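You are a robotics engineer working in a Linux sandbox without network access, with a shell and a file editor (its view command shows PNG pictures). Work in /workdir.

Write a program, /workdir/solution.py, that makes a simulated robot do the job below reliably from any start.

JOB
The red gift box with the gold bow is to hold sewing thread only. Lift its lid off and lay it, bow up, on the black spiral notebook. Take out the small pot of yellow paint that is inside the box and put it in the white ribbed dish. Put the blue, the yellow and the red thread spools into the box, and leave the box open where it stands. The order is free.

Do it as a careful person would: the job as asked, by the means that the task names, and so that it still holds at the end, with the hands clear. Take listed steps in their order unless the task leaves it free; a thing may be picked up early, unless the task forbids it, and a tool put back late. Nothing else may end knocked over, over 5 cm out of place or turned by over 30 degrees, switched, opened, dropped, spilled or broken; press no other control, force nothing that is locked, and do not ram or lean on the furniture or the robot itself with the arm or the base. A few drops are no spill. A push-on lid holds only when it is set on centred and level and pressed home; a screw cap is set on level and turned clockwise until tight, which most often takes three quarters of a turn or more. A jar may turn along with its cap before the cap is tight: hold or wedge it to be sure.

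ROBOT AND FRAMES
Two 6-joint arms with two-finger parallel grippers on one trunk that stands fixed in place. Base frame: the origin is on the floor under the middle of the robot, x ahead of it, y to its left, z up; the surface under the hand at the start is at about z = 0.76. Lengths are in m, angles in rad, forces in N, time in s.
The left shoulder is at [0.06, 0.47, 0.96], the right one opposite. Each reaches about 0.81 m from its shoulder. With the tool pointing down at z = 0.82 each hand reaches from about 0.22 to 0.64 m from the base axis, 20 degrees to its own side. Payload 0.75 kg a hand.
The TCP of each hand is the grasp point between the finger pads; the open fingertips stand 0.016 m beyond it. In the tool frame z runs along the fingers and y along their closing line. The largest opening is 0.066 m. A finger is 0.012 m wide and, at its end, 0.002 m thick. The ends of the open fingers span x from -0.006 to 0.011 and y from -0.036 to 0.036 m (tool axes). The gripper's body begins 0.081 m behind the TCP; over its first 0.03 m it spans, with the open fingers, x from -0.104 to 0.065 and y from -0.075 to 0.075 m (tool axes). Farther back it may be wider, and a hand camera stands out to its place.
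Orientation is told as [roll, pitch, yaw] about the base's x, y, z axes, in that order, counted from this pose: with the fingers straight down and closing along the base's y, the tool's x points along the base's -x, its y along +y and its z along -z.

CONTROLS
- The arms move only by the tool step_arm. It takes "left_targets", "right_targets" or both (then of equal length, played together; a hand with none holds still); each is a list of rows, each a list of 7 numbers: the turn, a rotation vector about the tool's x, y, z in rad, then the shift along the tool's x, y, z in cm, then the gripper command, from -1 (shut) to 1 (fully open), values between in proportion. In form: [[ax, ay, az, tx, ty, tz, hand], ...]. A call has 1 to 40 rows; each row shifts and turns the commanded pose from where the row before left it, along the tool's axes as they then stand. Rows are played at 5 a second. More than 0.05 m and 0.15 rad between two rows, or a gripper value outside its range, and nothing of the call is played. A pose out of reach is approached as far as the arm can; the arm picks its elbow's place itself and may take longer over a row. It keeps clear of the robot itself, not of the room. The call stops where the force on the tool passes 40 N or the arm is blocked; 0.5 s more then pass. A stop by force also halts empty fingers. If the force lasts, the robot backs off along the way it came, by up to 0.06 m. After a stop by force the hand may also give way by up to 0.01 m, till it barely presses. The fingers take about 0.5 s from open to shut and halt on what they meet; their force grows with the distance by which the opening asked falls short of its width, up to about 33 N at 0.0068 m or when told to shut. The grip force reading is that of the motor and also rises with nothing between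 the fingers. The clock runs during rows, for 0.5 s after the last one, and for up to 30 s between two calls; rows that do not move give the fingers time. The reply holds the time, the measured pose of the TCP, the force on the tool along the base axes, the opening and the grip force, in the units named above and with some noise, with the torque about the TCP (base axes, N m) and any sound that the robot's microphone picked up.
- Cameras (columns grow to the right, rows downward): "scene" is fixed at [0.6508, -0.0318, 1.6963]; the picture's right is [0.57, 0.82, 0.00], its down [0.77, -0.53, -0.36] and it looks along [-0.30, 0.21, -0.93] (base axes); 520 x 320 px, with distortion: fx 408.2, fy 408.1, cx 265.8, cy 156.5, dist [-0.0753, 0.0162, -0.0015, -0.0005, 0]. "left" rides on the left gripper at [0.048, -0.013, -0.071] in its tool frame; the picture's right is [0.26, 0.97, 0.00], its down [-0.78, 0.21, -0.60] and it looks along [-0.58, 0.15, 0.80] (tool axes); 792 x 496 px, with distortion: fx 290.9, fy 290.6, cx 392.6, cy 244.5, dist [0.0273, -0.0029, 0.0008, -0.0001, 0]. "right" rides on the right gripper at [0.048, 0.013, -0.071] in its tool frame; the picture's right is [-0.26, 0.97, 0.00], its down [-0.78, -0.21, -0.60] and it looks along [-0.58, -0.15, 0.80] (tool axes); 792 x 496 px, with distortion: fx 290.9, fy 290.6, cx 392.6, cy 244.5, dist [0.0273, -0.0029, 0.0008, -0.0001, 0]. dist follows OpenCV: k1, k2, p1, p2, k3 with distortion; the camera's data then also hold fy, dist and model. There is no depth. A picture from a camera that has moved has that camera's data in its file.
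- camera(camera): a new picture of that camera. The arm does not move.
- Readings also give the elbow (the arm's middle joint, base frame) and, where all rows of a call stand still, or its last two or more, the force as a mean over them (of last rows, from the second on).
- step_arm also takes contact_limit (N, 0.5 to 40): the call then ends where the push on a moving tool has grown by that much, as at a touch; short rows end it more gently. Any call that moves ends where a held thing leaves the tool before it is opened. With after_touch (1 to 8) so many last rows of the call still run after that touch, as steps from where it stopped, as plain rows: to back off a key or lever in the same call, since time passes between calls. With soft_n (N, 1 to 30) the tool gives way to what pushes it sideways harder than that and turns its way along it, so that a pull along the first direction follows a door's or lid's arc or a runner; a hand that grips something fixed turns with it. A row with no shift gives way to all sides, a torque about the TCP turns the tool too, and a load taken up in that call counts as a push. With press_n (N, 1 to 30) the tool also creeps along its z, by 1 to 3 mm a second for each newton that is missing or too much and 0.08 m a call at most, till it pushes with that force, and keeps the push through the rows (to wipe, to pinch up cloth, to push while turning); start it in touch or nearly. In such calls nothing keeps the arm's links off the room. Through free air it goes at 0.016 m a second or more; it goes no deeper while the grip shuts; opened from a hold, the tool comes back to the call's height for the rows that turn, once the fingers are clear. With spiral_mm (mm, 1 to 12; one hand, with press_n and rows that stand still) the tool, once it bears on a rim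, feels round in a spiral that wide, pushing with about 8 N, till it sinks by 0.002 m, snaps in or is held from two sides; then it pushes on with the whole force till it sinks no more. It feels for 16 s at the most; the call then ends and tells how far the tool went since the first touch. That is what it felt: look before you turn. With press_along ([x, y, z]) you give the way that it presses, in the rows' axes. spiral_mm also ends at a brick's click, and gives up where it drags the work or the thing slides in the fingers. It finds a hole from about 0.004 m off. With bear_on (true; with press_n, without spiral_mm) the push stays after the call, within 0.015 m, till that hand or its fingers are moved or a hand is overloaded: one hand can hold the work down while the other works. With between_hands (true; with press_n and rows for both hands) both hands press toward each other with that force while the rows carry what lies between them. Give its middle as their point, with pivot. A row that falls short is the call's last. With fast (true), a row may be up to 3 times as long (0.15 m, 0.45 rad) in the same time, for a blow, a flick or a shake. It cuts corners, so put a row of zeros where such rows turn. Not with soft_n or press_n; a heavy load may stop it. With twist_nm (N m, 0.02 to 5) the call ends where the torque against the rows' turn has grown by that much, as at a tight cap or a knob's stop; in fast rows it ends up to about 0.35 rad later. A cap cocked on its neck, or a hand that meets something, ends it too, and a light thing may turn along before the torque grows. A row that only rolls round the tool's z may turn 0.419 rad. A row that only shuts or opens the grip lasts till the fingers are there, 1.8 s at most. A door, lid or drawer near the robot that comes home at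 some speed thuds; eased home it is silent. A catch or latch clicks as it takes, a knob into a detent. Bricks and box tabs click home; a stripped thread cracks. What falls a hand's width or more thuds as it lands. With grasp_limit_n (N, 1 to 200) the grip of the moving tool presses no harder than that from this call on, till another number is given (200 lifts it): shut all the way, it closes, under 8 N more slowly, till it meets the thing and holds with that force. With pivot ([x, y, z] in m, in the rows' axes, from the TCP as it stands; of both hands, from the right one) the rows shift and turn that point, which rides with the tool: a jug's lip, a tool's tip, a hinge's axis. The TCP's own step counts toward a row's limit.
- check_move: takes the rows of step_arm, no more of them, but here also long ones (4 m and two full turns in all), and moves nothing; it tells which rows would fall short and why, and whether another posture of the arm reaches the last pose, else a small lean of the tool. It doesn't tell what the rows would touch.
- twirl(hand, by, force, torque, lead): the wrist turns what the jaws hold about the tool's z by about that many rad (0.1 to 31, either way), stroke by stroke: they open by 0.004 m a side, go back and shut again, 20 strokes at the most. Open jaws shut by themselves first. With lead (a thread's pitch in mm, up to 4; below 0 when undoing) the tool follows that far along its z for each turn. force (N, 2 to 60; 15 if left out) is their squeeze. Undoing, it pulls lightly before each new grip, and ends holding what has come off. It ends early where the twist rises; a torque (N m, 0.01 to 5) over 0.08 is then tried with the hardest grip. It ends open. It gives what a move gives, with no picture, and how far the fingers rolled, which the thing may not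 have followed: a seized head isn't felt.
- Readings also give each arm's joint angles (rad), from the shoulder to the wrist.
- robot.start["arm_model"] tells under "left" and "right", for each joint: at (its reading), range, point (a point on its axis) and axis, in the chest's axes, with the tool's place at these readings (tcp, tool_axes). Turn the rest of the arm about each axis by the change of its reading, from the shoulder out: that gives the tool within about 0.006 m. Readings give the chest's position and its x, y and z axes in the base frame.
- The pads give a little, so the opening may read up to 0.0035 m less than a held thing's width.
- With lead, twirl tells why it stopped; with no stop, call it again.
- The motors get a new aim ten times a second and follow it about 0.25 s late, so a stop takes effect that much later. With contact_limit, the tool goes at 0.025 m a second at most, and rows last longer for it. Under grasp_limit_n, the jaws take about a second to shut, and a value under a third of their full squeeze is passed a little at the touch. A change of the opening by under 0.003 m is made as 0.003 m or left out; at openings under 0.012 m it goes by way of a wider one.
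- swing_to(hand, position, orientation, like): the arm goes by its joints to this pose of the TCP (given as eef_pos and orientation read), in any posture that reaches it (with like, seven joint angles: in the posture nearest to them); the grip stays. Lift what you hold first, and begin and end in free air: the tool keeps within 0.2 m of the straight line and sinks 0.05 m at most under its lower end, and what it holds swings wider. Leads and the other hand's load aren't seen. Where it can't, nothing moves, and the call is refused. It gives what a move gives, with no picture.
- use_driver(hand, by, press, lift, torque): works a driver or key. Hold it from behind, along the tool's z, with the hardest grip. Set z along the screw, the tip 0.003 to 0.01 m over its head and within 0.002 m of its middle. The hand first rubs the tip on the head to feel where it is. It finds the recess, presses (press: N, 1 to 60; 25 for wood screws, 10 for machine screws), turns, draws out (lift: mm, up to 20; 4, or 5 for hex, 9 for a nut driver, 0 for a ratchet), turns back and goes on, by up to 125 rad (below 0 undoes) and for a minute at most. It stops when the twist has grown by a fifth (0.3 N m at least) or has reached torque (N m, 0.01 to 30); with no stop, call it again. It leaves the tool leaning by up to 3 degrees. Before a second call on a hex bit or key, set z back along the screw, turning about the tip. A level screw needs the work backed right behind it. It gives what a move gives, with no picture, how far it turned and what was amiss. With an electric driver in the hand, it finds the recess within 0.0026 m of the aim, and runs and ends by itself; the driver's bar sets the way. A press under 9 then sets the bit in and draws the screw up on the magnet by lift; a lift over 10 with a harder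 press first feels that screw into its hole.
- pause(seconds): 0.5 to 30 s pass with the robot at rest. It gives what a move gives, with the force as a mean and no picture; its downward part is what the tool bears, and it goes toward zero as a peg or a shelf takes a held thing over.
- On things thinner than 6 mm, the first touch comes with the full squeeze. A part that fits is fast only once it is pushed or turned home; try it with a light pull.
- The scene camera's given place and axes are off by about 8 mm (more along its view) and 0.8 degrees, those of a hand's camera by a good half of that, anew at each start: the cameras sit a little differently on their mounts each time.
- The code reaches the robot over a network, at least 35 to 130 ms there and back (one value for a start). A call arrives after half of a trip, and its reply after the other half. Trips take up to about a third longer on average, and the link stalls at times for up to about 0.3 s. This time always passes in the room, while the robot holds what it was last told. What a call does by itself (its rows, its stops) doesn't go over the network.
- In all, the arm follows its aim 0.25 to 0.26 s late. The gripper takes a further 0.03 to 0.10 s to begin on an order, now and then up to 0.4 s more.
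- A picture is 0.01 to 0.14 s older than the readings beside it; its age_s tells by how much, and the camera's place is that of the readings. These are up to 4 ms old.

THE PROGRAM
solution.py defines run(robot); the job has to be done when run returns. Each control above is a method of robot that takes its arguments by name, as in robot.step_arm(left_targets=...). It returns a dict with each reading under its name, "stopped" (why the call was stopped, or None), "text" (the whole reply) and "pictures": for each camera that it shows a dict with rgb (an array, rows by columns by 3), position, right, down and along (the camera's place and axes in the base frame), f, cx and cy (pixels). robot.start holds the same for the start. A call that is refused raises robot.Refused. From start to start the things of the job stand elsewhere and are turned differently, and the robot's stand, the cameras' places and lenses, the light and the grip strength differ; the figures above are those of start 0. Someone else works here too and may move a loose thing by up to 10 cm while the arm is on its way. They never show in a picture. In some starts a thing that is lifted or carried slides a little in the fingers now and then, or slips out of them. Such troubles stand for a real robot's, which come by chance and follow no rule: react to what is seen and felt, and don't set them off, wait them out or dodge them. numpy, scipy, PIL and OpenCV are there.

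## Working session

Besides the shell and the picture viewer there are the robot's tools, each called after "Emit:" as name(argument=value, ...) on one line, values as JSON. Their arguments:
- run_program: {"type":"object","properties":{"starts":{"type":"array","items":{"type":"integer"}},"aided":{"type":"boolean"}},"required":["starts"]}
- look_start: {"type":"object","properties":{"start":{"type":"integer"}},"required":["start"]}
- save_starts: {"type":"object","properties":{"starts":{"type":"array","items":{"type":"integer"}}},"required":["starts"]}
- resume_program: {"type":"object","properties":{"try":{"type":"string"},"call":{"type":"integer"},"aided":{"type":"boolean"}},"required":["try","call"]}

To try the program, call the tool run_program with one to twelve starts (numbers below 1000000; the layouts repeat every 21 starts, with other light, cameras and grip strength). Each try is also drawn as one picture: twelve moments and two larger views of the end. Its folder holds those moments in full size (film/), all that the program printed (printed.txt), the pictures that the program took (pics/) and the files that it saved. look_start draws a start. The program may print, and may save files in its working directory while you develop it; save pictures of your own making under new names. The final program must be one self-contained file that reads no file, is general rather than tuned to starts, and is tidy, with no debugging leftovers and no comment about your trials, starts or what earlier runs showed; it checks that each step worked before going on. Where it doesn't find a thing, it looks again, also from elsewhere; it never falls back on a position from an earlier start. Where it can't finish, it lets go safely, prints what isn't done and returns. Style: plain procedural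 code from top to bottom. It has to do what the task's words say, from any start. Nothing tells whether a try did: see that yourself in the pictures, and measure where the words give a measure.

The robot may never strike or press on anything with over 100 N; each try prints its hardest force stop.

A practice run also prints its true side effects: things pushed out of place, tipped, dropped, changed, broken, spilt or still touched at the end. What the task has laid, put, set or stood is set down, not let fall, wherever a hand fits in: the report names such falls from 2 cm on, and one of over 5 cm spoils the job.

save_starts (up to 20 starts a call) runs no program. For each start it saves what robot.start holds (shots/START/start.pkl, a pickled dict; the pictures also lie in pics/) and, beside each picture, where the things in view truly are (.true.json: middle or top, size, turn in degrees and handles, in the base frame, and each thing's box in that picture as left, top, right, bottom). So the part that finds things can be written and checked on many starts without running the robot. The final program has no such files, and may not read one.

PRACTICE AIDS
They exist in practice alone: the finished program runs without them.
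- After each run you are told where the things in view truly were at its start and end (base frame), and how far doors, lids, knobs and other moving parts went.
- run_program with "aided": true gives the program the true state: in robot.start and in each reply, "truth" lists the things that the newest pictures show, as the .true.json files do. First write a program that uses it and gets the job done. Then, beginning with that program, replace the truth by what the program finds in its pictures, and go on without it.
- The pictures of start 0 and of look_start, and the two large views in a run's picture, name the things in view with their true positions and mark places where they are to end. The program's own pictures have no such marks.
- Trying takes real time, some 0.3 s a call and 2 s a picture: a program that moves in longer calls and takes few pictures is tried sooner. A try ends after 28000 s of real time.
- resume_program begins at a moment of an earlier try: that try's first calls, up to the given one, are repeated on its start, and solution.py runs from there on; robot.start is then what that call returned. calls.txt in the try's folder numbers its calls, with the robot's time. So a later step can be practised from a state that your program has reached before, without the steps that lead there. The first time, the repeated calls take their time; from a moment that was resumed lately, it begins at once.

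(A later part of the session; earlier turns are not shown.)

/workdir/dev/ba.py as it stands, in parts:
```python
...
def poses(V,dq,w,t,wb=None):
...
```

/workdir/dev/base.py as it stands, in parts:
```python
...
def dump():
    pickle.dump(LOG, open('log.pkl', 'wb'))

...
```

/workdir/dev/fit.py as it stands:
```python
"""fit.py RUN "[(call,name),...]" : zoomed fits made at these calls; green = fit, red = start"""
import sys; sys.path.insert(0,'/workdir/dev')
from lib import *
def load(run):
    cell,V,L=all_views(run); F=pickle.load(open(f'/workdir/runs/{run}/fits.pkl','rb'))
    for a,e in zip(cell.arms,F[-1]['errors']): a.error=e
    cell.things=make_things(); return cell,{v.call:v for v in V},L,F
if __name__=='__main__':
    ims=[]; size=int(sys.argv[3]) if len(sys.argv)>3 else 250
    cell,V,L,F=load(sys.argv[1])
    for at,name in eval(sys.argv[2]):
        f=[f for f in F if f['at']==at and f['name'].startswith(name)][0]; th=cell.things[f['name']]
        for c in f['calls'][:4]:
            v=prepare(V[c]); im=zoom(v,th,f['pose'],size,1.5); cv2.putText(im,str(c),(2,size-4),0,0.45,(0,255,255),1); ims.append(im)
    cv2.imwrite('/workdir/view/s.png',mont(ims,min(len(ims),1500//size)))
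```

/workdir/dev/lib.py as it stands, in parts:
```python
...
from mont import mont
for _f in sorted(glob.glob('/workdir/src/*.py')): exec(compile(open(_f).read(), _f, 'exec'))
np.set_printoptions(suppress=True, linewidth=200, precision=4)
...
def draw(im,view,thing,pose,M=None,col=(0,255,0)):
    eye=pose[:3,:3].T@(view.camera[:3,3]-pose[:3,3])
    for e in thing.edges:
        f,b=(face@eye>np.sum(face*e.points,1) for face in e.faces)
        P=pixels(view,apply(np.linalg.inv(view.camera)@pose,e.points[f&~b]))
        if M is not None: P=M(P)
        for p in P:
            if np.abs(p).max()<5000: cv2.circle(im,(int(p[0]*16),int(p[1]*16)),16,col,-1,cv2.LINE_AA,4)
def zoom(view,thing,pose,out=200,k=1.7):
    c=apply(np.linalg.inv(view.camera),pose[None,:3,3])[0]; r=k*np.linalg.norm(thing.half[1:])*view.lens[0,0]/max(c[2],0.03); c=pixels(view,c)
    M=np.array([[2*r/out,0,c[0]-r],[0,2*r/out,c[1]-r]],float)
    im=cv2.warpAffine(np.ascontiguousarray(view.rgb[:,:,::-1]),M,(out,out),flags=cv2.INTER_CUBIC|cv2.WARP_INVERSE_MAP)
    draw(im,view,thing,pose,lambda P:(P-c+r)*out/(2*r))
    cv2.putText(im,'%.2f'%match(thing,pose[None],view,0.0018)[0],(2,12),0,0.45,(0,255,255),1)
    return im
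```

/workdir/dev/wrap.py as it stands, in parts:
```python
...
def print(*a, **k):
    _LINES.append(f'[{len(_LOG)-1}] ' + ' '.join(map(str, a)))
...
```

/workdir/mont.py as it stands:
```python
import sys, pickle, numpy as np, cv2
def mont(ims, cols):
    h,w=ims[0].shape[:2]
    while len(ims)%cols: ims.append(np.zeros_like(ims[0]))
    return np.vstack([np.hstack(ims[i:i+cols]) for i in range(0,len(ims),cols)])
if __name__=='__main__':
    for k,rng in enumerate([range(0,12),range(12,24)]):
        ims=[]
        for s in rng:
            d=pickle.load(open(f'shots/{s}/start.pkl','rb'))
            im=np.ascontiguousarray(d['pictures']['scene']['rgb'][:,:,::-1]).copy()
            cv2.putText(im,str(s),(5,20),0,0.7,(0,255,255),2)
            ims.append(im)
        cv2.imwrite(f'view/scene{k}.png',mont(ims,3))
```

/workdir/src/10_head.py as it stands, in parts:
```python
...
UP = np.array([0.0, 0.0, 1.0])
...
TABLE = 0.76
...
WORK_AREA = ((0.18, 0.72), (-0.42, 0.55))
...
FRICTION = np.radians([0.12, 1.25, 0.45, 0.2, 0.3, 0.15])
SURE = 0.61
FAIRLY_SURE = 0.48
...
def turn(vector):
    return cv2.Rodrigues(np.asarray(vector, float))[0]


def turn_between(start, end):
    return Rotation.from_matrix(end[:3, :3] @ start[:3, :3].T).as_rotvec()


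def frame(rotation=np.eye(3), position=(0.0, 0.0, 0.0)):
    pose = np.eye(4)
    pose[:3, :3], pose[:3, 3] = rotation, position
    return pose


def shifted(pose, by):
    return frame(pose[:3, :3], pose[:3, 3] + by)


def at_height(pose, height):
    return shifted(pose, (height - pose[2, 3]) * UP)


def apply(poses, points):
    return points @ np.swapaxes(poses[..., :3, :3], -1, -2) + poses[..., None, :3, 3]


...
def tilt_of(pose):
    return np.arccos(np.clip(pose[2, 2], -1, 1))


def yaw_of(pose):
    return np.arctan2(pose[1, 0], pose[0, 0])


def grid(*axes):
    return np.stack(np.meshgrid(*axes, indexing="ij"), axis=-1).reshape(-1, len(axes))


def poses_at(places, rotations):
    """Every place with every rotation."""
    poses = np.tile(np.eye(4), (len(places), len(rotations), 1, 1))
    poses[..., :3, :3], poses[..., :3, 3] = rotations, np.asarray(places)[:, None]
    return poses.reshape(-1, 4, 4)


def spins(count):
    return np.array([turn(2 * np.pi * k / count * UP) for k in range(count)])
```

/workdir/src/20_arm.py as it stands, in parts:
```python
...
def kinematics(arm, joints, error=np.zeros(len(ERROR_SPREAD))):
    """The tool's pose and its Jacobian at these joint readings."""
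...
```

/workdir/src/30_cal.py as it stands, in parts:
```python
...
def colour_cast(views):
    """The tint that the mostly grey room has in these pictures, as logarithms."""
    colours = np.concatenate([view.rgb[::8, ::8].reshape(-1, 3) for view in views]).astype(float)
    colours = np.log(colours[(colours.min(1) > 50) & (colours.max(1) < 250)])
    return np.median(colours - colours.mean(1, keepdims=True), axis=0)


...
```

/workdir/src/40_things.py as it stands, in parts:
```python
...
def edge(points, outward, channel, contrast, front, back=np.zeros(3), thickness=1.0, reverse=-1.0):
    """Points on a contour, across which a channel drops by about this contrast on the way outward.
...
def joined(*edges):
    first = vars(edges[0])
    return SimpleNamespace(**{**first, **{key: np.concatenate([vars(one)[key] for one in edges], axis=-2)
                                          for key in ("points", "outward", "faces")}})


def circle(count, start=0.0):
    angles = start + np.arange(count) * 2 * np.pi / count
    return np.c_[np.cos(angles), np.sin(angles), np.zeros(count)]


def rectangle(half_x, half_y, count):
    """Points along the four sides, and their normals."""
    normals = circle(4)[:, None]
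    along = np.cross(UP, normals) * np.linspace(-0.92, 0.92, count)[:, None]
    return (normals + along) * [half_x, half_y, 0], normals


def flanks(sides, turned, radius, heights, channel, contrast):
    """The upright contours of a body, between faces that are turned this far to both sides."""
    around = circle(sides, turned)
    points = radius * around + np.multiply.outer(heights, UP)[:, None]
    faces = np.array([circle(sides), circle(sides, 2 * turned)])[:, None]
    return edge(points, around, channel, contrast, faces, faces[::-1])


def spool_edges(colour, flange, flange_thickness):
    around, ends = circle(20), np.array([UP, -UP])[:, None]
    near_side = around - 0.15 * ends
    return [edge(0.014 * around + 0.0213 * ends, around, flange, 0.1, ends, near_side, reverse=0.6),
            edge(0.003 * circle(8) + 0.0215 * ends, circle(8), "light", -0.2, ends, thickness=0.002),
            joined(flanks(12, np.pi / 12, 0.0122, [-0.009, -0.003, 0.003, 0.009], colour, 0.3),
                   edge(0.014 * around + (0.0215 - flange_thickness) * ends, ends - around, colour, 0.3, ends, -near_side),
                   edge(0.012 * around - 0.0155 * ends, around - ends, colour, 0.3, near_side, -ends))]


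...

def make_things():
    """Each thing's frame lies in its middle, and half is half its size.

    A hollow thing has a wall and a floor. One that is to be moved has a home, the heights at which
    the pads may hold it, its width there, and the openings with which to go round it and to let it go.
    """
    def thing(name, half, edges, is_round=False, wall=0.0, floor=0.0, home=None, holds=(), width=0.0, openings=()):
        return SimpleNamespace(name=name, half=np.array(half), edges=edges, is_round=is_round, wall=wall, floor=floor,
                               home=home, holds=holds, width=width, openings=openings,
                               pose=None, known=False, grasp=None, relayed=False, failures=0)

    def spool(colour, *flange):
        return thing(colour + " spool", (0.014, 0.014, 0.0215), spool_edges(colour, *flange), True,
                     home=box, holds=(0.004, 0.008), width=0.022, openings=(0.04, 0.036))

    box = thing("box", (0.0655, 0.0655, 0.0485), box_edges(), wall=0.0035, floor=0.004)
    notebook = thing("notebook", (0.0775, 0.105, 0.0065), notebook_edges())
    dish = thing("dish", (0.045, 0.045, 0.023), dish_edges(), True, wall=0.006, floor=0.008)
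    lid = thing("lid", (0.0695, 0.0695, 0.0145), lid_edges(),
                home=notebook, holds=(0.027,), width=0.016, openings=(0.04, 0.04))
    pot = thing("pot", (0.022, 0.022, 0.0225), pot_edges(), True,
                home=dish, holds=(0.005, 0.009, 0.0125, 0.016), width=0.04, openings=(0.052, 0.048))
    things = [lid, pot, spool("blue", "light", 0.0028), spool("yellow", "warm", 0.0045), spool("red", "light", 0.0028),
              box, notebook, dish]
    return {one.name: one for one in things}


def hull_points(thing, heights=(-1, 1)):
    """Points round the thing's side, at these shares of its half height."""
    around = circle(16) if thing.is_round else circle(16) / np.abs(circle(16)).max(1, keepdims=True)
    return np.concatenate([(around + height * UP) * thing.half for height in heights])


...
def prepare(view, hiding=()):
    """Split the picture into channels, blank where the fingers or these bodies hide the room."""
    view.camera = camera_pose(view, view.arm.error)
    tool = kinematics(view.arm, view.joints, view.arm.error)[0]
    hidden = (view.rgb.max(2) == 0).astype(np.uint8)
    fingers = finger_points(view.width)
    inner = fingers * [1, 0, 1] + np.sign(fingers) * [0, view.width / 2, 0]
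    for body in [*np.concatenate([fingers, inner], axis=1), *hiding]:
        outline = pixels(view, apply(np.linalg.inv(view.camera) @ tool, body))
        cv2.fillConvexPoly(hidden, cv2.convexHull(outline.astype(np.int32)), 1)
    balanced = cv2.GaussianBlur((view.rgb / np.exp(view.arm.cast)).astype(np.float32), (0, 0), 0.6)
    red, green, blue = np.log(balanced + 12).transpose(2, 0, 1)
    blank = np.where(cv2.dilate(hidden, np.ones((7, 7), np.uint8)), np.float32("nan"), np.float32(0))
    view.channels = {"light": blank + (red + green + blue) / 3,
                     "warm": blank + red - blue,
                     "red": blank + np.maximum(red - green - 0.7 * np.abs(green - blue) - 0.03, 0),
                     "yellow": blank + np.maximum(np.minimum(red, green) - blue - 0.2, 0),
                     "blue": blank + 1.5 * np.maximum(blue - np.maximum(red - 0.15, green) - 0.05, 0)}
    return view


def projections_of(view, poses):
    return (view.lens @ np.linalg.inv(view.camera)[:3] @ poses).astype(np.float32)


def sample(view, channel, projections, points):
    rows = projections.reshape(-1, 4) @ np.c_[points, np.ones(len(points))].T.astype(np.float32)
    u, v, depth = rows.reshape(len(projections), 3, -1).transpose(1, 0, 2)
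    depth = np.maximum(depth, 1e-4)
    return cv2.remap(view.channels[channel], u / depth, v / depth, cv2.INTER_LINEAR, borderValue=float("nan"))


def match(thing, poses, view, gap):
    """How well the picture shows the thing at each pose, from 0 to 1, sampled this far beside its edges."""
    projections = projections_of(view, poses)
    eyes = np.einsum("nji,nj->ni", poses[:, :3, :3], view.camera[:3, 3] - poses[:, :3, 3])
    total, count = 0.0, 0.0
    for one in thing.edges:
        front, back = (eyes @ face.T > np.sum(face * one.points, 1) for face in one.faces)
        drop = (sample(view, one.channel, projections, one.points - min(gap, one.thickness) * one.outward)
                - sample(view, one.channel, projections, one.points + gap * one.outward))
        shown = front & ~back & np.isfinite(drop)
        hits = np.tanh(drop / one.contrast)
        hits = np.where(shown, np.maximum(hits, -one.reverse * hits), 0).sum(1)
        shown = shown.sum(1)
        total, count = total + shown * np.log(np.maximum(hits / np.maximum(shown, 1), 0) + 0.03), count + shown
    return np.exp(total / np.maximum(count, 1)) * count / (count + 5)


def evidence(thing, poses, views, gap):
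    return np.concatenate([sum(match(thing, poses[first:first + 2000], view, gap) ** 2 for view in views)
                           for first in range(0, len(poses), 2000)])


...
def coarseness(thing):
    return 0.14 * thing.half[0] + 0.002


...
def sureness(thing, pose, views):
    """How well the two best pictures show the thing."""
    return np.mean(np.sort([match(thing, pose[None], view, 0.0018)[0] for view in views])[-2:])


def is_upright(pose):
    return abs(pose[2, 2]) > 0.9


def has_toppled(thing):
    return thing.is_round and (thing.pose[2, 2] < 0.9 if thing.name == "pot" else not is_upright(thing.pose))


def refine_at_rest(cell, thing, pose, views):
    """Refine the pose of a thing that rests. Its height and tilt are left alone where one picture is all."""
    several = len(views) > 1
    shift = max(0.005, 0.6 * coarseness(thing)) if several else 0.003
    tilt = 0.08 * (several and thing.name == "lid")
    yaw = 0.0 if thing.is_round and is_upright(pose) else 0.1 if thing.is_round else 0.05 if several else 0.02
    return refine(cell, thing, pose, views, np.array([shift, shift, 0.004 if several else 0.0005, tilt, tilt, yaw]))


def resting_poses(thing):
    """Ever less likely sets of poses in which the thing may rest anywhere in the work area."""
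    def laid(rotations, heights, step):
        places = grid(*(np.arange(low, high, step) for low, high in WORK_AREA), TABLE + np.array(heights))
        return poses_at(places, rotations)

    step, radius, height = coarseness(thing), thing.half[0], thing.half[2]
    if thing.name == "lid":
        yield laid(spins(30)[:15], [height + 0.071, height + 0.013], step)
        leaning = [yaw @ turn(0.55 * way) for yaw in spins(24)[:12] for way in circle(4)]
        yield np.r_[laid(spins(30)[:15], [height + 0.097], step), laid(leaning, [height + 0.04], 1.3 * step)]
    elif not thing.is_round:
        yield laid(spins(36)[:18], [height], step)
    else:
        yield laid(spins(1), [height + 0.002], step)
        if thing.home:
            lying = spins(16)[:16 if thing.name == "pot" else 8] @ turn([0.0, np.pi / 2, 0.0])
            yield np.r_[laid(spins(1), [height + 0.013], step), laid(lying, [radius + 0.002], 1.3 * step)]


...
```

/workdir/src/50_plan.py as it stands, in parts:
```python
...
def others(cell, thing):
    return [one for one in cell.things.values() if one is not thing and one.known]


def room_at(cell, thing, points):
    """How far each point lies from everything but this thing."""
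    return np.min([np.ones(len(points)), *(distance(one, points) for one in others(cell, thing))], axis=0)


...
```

View /workdir/view/s.png

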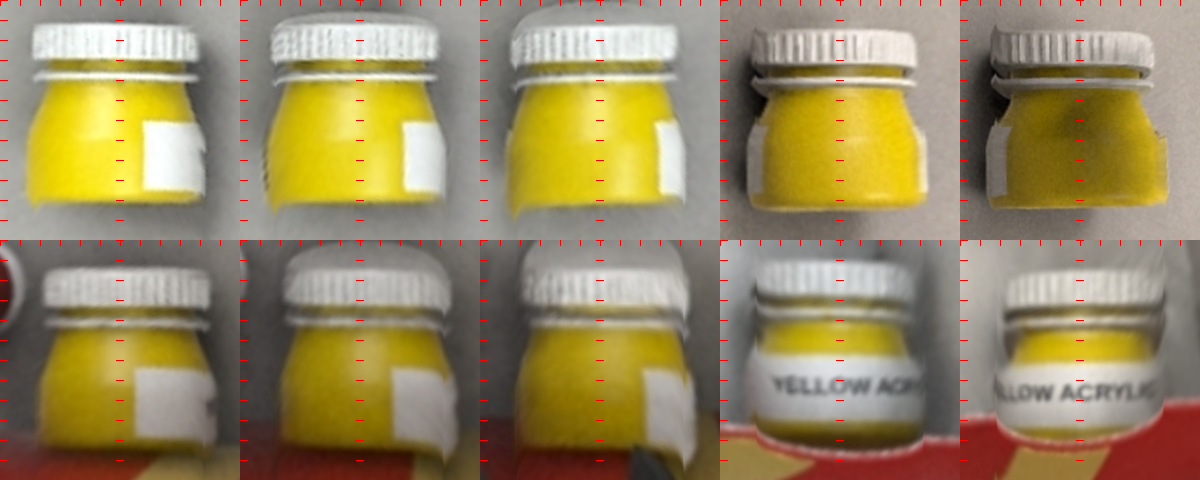

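```bash
cd /workdir; python - <<'EOF'
def sub(path, old, new):
    s = open(path).read(); assert s.count(old) == 1, (path, old, s.count(old)); open(path, 'w').write(s.replace(old, new))
def between(path, a, b, new):
    s = open(path).read(); i = s.index(a); j = s.index(b, i) if b else len(s); open(path, 'w').write(s[:i] + new + s[j:])
T = 'src/40_things.py'
between(T, 'def rectangle(', 'def flanks(', '''def rectangle(half_x, half_y, count):
    """For each pair of opposite sides, points along them and their normals."""
    normals = circle(4)[:, None]
    along = np.cross(UP, normals) * np.linspace(-0.92, 0.92, count)[:, None]
    return [((normals + along)[first::2] * [half_x, half_y, 0], normals[first::2]) for first in (0, 1)]


''')
between(T, 'def spool_edges(', 'def make_things(', '''def end_outline(radius, height, channel, contrast, **options):
    """The contour of a round body's end: its far half where the end shows, and else its near half."""
    around, end = circle(20), np.sign(height) * UP
    points = radius * around + height * UP
    return joined(edge(points, around + end, channel, contrast, end, around, **options),
                  edge(points, around + end, channel, contrast, around, end))


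def spool_edges(colour, flange, flange_thickness):
    """The edges of a spool that stands, and of one that lies."""
    around, ends = circle(20), np.array([UP, -UP])[:, None]
    near_side = around - 0.15 * ends
    sides = flanks(12, np.pi / 12, 0.0122, [-0.009, -0.003, 0.003, 0.009], colour, 0.3)
    thread = joined(edge(0.014 * around + (0.0215 - flange_thickness) * ends, ends - around, colour, 0.3, ends, -near_side),
                    edge(0.012 * around - 0.0155 * ends, around - ends, colour, 0.3, near_side, -ends))
    standing = [edge(0.014 * around + 0.0213 * ends, around, flange, 0.1, ends, near_side, reverse=0.6),
                edge(0.003 * circle(8) + 0.0215 * ends, circle(8), "light", -0.2, ends, thickness=0.002),
                joined(sides, thread)]
    lying = [flanks(12, np.pi / 12, 0.0122, np.linspace(-0.013, 0.013, 8), colour, 0.3), thread,
             *(end_outline(0.014, height, flange, 0.1, thickness=0.002, reverse=0.6) for height in (0.0213, -0.0213))]
    return standing, lying


def pot_edges():
    """The edges of the pot as it stands, and as it lies."""
    around = circle(24)
    near_side = around - 0.15 * UP
    standing = [edge(0.0205 * circle(32) + 0.022 * UP, circle(32), "light", 0.08, UP, reverse=0.6),
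                joined(flanks(12, np.pi / 12, 0.0213, [-0.001, 0.002, 0.005], "yellow", 0.4),
                       edge(0.021 * around + 0.0078 * UP, UP - around, "yellow", 0.4, near_side),
                       edge(0.021 * around[::2] - 0.0035 * UP, around[::2] - UP, "yellow", 0.4, near_side[::2]))]
    lying = [end_outline(0.0205, 0.022, "light", 0.08, reverse=0.6),
             end_outline(0.021, -0.0222, "yellow", 0.3, thickness=0.001),
             edge(0.0205 * around + 0.0125 * UP, UP, "light", -0.15, around, thickness=0.0005),
             edge(0.019 * around + 0.0078 * UP, UP, "yellow", 0.4, around),
             flanks(12, np.pi / 12, 0.019, np.linspace(0.0, 0.005, 5), "yellow", 0.4)]
    return standing, lying


def dish_edges():
    return [edge(radius * circle(32) + 0.023 * UP, way * circle(32), "light", 0.15, UP, thickness=0.002)
            for radius, way in ((0.045, 1), (0.0405, -1))]


def notebook_edges():
    return [joined(edge(points + 0.0065 * UP, normals + UP, "light", -0.4, UP, normals),
                   edge(points - 0.0045 * UP, normals - UP, "light", -0.4, normals))
            for points, normals in rectangle(0.0775, 0.105, 14)]


def lid_edges():
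    sides = circle(2)[:, None]
    ribbon = 0.0094 * sides + np.outer(np.r_[-65:-24:8, 25:66:8], [0, 0.001, 0])
    corners = flanks(4, np.pi / 4, 0.0695 * np.sqrt(2), [-0.01, 0.0, 0.01], "red", 0.3)
    top = [edge(points + 0.014 * UP, normals + UP, "red", 0.3, UP, normals) for points, normals in rectangle(0.0695, 0.0695, 10)]
    return [joined(*top, corners), edge(ribbon + 0.0145 * UP, sides, "yellow", 0.4, UP, thickness=0.006)]


def box_edges():
    pairs = rectangle(0.0647, 0.0647, 14)
    corners = flanks(4, np.pi / 4, 0.0655 * np.sqrt(2), np.linspace(-0.04, 0.04, 5), "red", 0.3)
    foot = [edge(points[:, ::2] - 0.0485 * UP, normals - UP, "red", 0.3, normals) for points, normals in pairs]
    rim = [edge(points + 0.0485 * UP, -normals, "red", 0.12, UP, thickness=0.0) for points, normals in pairs]
    return [*rim, joined(*foot, corners)]


''')
between(T, '    def thing(name', '    things = [lid', '''    def thing(name, half, edges, lying_edges=None, is_round=False, colour=None, wall=0.0, floor=0.0,
              home=None, holds=(), width=0.0, openings=()):
        return SimpleNamespace(name=name, half=np.array(half), edges=edges, lying_edges=lying_edges or edges,
                               is_round=is_round, colour=colour, wall=wall, floor=floor,
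                               home=home, holds=holds, width=width, openings=openings,
                               pose=None, known=False, grasp=None, relayed=False, fell=False, failures=0)

    def spool(colour, *flange):
        return thing(colour + " spool", (0.014, 0.014, 0.0215), *spool_edges(colour, *flange), is_round=True,
                     colour=colour, home=box, holds=(0.004, 0.008), width=0.022, openings=(0.04, 0.036))

    box = thing("box", (0.0655, 0.0655, 0.0485), box_edges(), wall=0.0035, floor=0.004)
    notebook = thing("notebook", (0.0775, 0.105, 0.0065), notebook_edges())
    dish = thing("dish", (0.045, 0.045, 0.023), dish_edges(), is_round=True, wall=0.006, floor=0.008)
    lid = thing("lid", (0.0695, 0.0695, 0.0145), lid_edges(),
                home=notebook, holds=(0.027,), width=0.016, openings=(0.04, 0.04))
    pot = thing("pot", (0.022, 0.022, 0.0225), *pot_edges(), is_round=True, colour="yellow",
                home=dish, holds=(0.005, 0.009, 0.0125, 0.016), width=0.04, openings=(0.052, 0.048))
''')
sub(T, '''                     "blue": blank + 1.5 * np.maximum(blue - np.maximum(red - 0.15, green) - 0.05, 0)}
    return view
''', '''                     "blue": blank + 1.5 * np.maximum(blue - np.maximum(red - 0.15, green) - 0.05, 0)}
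    view.sight = np.full(np.array(red.shape) // 2, np.inf, np.float32)
    return view


def limit_sight(cell, thing, view):
    """Note for every second pixel at which depth the box or its lid would hide the thing."""
    view.sight[:] = np.inf
    rows, columns = 2 * np.indices(view.sight.shape)
    rays = np.stack([columns, rows, np.ones_like(rows)], axis=-1) @ np.linalg.inv(view.lens).T
    for one in others(cell, thing):
        if one.name in ("box", "lid"):
            eye = np.linalg.inv(one.pose) @ view.camera
            crossings = (np.array([-one.half, one.half]) - eye[:3, 3])[:, None, None] / (rays @ eye[:3, :3].T)
            entries, leaves = crossings.min(0), crossings.max(0).min(-1)
            stops = np.where((entries.argmax(-1) == 2) & bool(one.wall), leaves, entries.max(-1))
            view.sight = np.minimum(view.sight, np.where(entries.max(-1) < leaves, stops + 0.012, np.inf), dtype=np.float32)
''')
sub(T, '''    return cv2.remap(view.channels[channel], u / depth, v / depth, cv2.INTER_LINEAR, borderValue=float("nan"))
''', '''    values = cv2.remap(view.channels[channel], u / depth, v / depth, cv2.INTER_LINEAR, borderValue=float("nan"))
    values[depth > cv2.remap(view.sight, 0.5 * u / depth, 0.5 * v / depth, cv2.INTER_NEAREST)] = np.nan
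    return values
''')
sub(T, "    for one in thing.edges:\n", "    for one in thing.edges if is_upright(poses[0]) else thing.lying_edges:\n")
sub(T, '''    return thing.is_round and (thing.pose[2, 2] < 0.9 if thing.name == "pot" else not is_upright(thing.pose))''', '''    return thing.is_round and not is_upright(thing.pose)''')
sub('dev/lib.py', "    for e in thing.edges:", "    for e in thing.edges if is_upright(pose) else thing.lying_edges:")
EOF
cat > dev/t7.py <<'EOF'
import sys; sys.path.insert(0,'/workdir/dev')
from lib import *
cell=SimpleNamespace(things=make_things(),random=np.random.default_rng(0)); th=cell.things['pot']
V=[prepare(v) for v in pickle.load(open('/workdir/dev/lie.pkl','rb'))]; ims=[]
for vs in (V[:3],V[3:4],V[4:5],V[5:8],V[8:9],V[9:]):
    P=refine_at_rest(cell,th,vs[0].true,vs); print(np.round(1000*(P-vs[0].true)[:3,3],1),np.round(np.degrees(turn_between(vs[0].true,P)),1),sureness(th,P,vs))
    ims+=[zoom(v,th,P,240,1.3) for v in vs]
cv2.imwrite('/workdir/view/s.png',mont(ims,5))
EOF
python dev/t7.py
```

```text
[-1.9 -0.5  0.3] [ 0.   0.  -1.1] 0.8946598765063392
[-0.9 -0.1 -0.1] [0. 0. 1.] 0.8807888747623551
[-1.  -0.5 -0.2] [0.  0.  0.6] 0.8248790769636555
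[0.1 1.4 1. ] [ 0.   0.  -0.6] 0.8408606176051394
[ 3.4  3.2 -0. ] [ 0.   0.  10.2] 0.5631288921387365
[ 1.6 -0.7 -0.2] [ 0.   0.  -3.7] 0.4288724820202122
```

View /workdir/view/s.png

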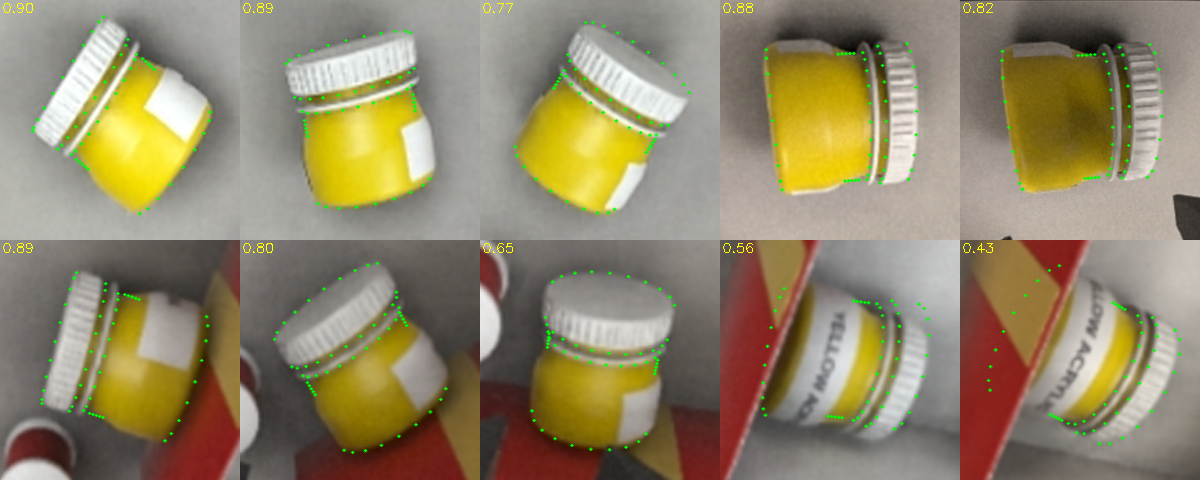

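```bash
cd /workdir; cat > dev/ed.py <<'EOF'
def sub(path, old, new):
    s = open(path).read(); assert s.count(old) == 1, (path, old, s.count(old)); open(path, 'w').write(s.replace(old, new))
def between(path, a, b, new):
    s = open(path).read(); i = s.index(a); j = s.index(b, i) if b else len(s); open(path, 'w').write(s[:i] + new + s[j:])
H, A, C, T, P, X = ['/workdir/src/' + n for n in ('10_head.py', '20_arm.py', '30_cal.py', '40_things.py', '50_plan.py', '60_act.py')]
EOF
python - <<'EOF'
import sys; sys.path.insert(0,'dev')
from ed import *
sub(T, 'stops + 0.012', 'stops + 0.005')
sub(T, '0.1 if thing.is_round else 0.05', '0.15 if thing.is_round else 0.05')
between(T, 'def resting_poses(', None, '''def resting_ways(thing):
    """Ever less likely ways in which the thing may rest: its rotations, and the heights of its middle."""
    radius, height = thing.half[0], thing.half[2]
    if thing.name == "lid":
        yield spins(30)[:15], [height + 0.071, height + 0.013]
        yield spins(30)[:15], [height + 0.097, height]
        yield [yaw @ turn(0.55 * way) for yaw in spins(24)[:12] for way in circle(4)], [height + 0.04]
    elif not thing.is_round:
        yield spins(36)[:18], [height]
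    elif not thing.home:
        yield spins(1), [height]
    else:
        yield spins(1), [height + 0.002, height + 0.011]
        yield spins(16)[:16 if thing.name == "pot" else 8] @ turn([0.0, np.pi / 2, 0.0]), [radius + 0.002, radius + 0.011]


def shows_colour(thing, places, view):
    projections = projections_of(view, poses_at(places, spins(1)))
    return np.concatenate([np.any(sample(view, thing.colour, part, 0.8 * hull_points(thing, [0])) > 0.25, axis=1)
                           for part in np.array_split(projections, 10)])


def likely_poses(cell, thing, views, rotations, heights):
    """The few poses in the work area, with these rotations and heights, at which the thing roughly shows."""
    places = grid(*(np.arange(low, high, coarseness(thing)) for low, high in WORK_AREA), TABLE + np.array(heights))
    if thing.colour:
        coloured = np.any([shows_colour(thing, places, view) for view in views], axis=0)
        places = places[coloured & (room_at(cell, thing, places) > 0.3 * thing.half[0])]
    if not len(places):
        return []
    poses = poses_at(places, rotations)
    score, likely = evidence(thing, poses, views, coarseness(thing)), []
    for _ in range(6):
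        likely.append(poses[np.argmax(score)])
        score[np.linalg.norm(poses[:, :3, 3] - likely[-1][:3, 3], axis=1) < 0.012] = 0
    return likely


def candidates(cell, thing, views):
    """Where these pictures may show the thing, as sureness and pose, the surest first."""
    def fitted(start):
        pose = refine_at_rest(cell, thing, start, views)
        return sureness(thing, pose, views), pose

    for view in views:
        limit_sight(cell, thing, view)
    fits = [fitted(thing.pose)] if thing.pose is not None else []
    for rotations, heights in resting_ways(thing):
        if any(sure > (thing.proof if thing.known else PLAIN) for sure, _ in fits):
            break
        fits += [fitted(start) for start in likely_poses(cell, thing, views, rotations, heights)]
    return sorted(fits, key=lambda fit: -fit[0])


def search(cell, thing, views):
    """Note the thing's pose if these pictures show it, and tell whether they do."""
    sure, pose = [*candidates(cell, thing, views), (0.0, np.eye(4))][0]
    print(' . search', thing.name, int(thing.known), len(views), np.round(pose[:3, 3], 4), 'tilt %.0f' % np.degrees(tilt_of(pose)), 'sure %.2f' % sure)  # DEV
    thing.known = sure > thing.proof
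    if thing.known:
        thing.pose = pose
    return thing.known
''')
sub(T, '''    def thing(name, half, edges, lying_edges=None, is_round=False, colour=None, wall=0.0, floor=0.0,
''', '''    def thing(name, half, edges, lying_edges=None, proof=0.6, is_round=False, colour=None, wall=0.0, floor=0.0,
''')
sub(T, "                               is_round=is_round, colour=colour,", "                               proof=proof, is_round=is_round, colour=colour,")
between(H, 'SURE = 0.61', 'SLANT', 'PLAIN = 0.7\n')
EOF
cat > dev/bench.py <<'EOF'
"""true and false scores in recorded view sets: bench.py RUN..."""
import sys,time,collections; sys.path.insert(0,'/workdir/dev')
from slide import *
import lib
lib.print=lambda *a:None
rows=[]
for run in sys.argv[2:]:
    cell,V,L,F=load(run); vs=list(V.values())[:14]; N=open(f'/workdir/runs/{run}/notes.txt').read()
    for a in cell.arms: a.cast=colour_cast([v for v in vs if v.arm is a])
    th=cell.things; t0=time.time(); groups=collections.OrderedDict()
    for f in F:
        if not f['held']: groups.setdefault((f['at'],tuple(f['calls'])),collections.OrderedDict()).setdefault(f['name'],[]).append(f)
    for (at,calls),by in groups.items():
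        views=[prepare(V[c]) for c in calls]
        for name,fs in by.items():
            t=th[name]
            if name in('box','dish') and len(views)==1:
                h=[f for f in F if f['held'] and f['at']==at][0]; tool=kinematics(views[0].arm,views[0].joints,views[0].arm.error)[0]
                prepare(views[0],[apply(np.linalg.inv(tool)@h['pose'],1.08*hull_points(th[h['name']]))])
            if len(views)==14:
                sure,pose=lib.candidates(cell,t,views)[0]
            else:
                for v in views: limit_sight(cell,t,v)
                pose=refine_at_rest(cell,t,fs[0]['start'],views); sure=sureness(t,pose,views)
            t.pose,t.known=pose,True; rows.append((run,at,name,len(views),'true',sure,pose[:3,3]))
            if name=='lid' and len(views)==14: th['box'].pose=at_height(pose,0.8085); th['box'].known=True
            # the same thing believed to be 2..10 cm off
            for k in range(4 if len(views)<14 else 0):
                way=circle(1,yaw_of(pose)+k*np.pi/2+cell.random.normal(0,0.15))[0]*cell.random.uniform(0.02,0.08)
                p=refine_at_rest(cell,t,shifted(pose,way),views)
                if np.linalg.norm((p-pose)[:3,3])>0.012: rows.append((run,at,name,len(views),'off',sureness(t,p,views),p[:3,3]))
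        if len(views)>1 and (len(views)==14 or cell.random.random()<float(sys.argv[1])):
            for name in ('pot','blue spool','yellow spool','red spool')+('dish','notebook','lid')*(len(views)==3):
                t=th[name]; true=t.pose if t.pose is not None else at_height(th['box'].pose,0.7865); keep=t.pose,t.known; t.pose,t.known=None,False
                lib.PLAIN=2; c=[c for c in lib.candidates(cell,t,views) if np.linalg.norm((c[1]-true)[:2,3])>0.03]; lib.PLAIN=0.7
                t.pose,t.known=keep
                if c: rows.append((run,at,name,len(views),'false',c[0][0],np.r_[c[0][1][:3,3],np.degrees(tilt_of(c[0][1]))]))
        for v in views: v.channels=None
    pickle.dump([r for r in rows if r[0]==run],open(f'/workdir/dev/bench_{run}.pkl','wb')); print(run,'%.0fs'%(time.time()-t0),flush=True)
EOF
cat > dev/bsum.py <<'EOF'
import pickle,glob,collections,numpy as np,sys
R=[r for f in glob.glob('/workdir/dev/bench_*.pkl') for r in pickle.load(open(f,'rb'))]
D=collections.defaultdict(list)
for r in R: D[(r[2],r[3],r[4])].append(r)
for name in sorted({k[0] for k in D}):
    for n in (1,3,14):
        s=''
        for kind in ('true','off','false'):
            v=[r[5] for r in D.get((name,n,kind),[])]
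            if v: s+=f' | {kind} ({len(v)}) '+' '.join('%.2f'%x for x in np.percentile(v,[0,10,50] if kind=='true' else [50,90,100]))
        if s: print(name,n,s)
if len(sys.argv)>1:
    for r in sorted([r for r in R if r[4]!='true' and r[3]<14],key=lambda r:-r[5])[:int(sys.argv[1])]: print(r[:5],'%.2f'%r[5],np.round(r[6],3))
EOF
cd dev; export OMP_NUM_THREADS=1; timeout 560 python bench.py 0.25 013_start13 013_start15 013_start38 & timeout 560 python bench.py 0.25 013_start18 013_start30 012_start1; wait; python bsum.py 12
```

```text
013_start18 184s
013_start13 279s
013_start30 185s
013_start15 201s
blue spool 1  | true (14) 0.56 0.57 0.62 | off (56) 0.09 0.19 0.38
blue spool 3  | true (11) 0.61 0.62 0.64 | off (42) 0.16 0.30 0.35 | false (6) 0.27 0.29 0.29
blue spool 14  | true (4) 0.75 0.76 0.78 | false (6) 0.50 0.53 0.55
box 1  | true (12) 0.75 0.77 0.80 | off (47) 0.07 0.58 0.79
box 3  | true (20) 0.74 0.78 0.80 | off (71) 0.18 0.28 0.39
dish 1  | true (4) 0.71 0.72 0.76 | off (16) 0.13 0.23 0.34
dish 3  | true (8) 0.90 0.91 0.91 | off (27) 0.11 0.16 0.19 | false (13) 0.24 0.28 0.29
dish 14  | true (4) 0.85 0.86 0.89
lid 1  | true (8) 0.67 0.68 0.71 | off (32) 0.24 0.37 0.49
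lid 3  | true (8) 0.65 0.66 0.74 | off (22) 0.31 0.47 0.59 | false (13) 0.36 0.46 0.66
lid 14  | true (4) 0.71 0.72 0.74
notebook 3  | true (8) 0.50 0.52 0.62 | off (21) 0.28 0.38 0.45 | false (13) 0.35 0.50 0.51
notebook 14  | true (6) 0.68 0.69 0.74
pot 1  | true (16) 0.38 0.46 0.69 | off (63) 0.15 0.42 0.56
pot 3  | true (16) 0.59 0.60 0.70 | off (56) 0.23 0.40 0.42 | false (13) 0.39 0.44 0.45
pot 14  | false (6) 0.54 0.59 0.63
red spool 1  | true (12) 0.64 0.64 0.70 | off (47) 0.07 0.14 0.38
red spool 3  | true (10) 0.60 0.62 0.70 | off (40) 0.14 0.26 0.37 | false (13) 0.52 0.59 0.60
red spool 14  | true (4) 0.79 0.79 0.80 | false (6) 0.54 0.64 0.68
yellow spool 1  | true (12) 0.69 0.72 0.76 | off (47) 0.06 0.13 0.34
yellow spool 3  | true (10) 0.52 0.58 0.72 | off (39) 0.12 0.25 0.33 | false (12) 0.34 0.63 0.67
yellow spool 14  | true (4) 0.79 0.79 0.81 | false (6) 0.61 0.69 0.69
('013_start18', 367, 'box', 1, 'off') 0.79 [0.495 0.065 0.809]
('013_start15', 197, 'box', 1, 'off') 0.79 [0.483 0.105 0.809]
('013_start15', 329, 'box', 1, 'off') 0.73 [0.528 0.104 0.808]
('013_start13', 268, 'box', 1, 'off') 0.68 [0.506 0.125 0.809]
('013_start18', 211, 'yellow spool', 3, 'false') 0.67 [ 0.449  0.098  0.776 90.   ]
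('013_start18', 211, 'lid', 3, 'false') 0.66 [ 0.475  0.262  0.821 31.222]
('013_start13', 241, 'yellow spool', 3, 'false') 0.63 [ 0.458  0.115  0.778 90.   ]
('013_start15', 284, 'box', 1, 'off') 0.62 [0.506 0.164 0.808]
('013_start15', 215, 'red spool', 3, 'false') 0.60 [0.601 0.425 0.779 0.   ]
('013_start30', 71, 'lid', 3, 'off') 0.59 [0.381 0.314 0.789]
('013_start13', 329, 'yellow spool', 3, 'false') 0.59 [ 0.459  0.115  0.78  90.   ]
('013_start13', 241, 'red spool', 3, 'false') 0.59 [ 0.481  0.186  0.785 90.   ]
```

```bash
cd /workdir; cat > dev/t8.py <<'EOF'
import sys; sys.path.insert(0,'/workdir/dev')
from fit import *
ims=[]
for run,at,p in (('013_start18',367,[0.495,0.065,0.809]),('013_start15',197,[0.483,0.105,0.809]),('013_start15',329,[0.528,0.104,0.808]),('013_start13',268,[0.506,0.125,0.809])):
    cell,V,L,F=load(run); th=cell.things
    f=[f for f in F if f['at']==at and f['name']=='box'][0]; v=V[f['calls'][0]]; h=[f for f in F if f['held'] and f['at']==at][0]; tool=kinematics(v.arm,v.joints,v.arm.error)[0]
    prepare(v,[apply(np.linalg.inv(tool)@h['pose'],1.08*hull_points(th[h['name']]))])
    im=v.rgb[:,:,::-1].copy(); im[np.isnan(v.channels['red'])]//=2; im[np.isnan(v.channels['red']),0]=120
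    draw(im,v,th['box'],f['pose']); draw(im,v,th['box'],frame(f['pose'][:3,:3],p),col=(255,0,255)); ims.append(cv2.resize(im,None,fx=0.8,fy=0.8,interpolation=cv2.INTER_AREA))
cv2.imwrite('/workdir/view/s.png',mont(ims,2))
EOF
python dev/t8.py
```

```text
(no output)
```

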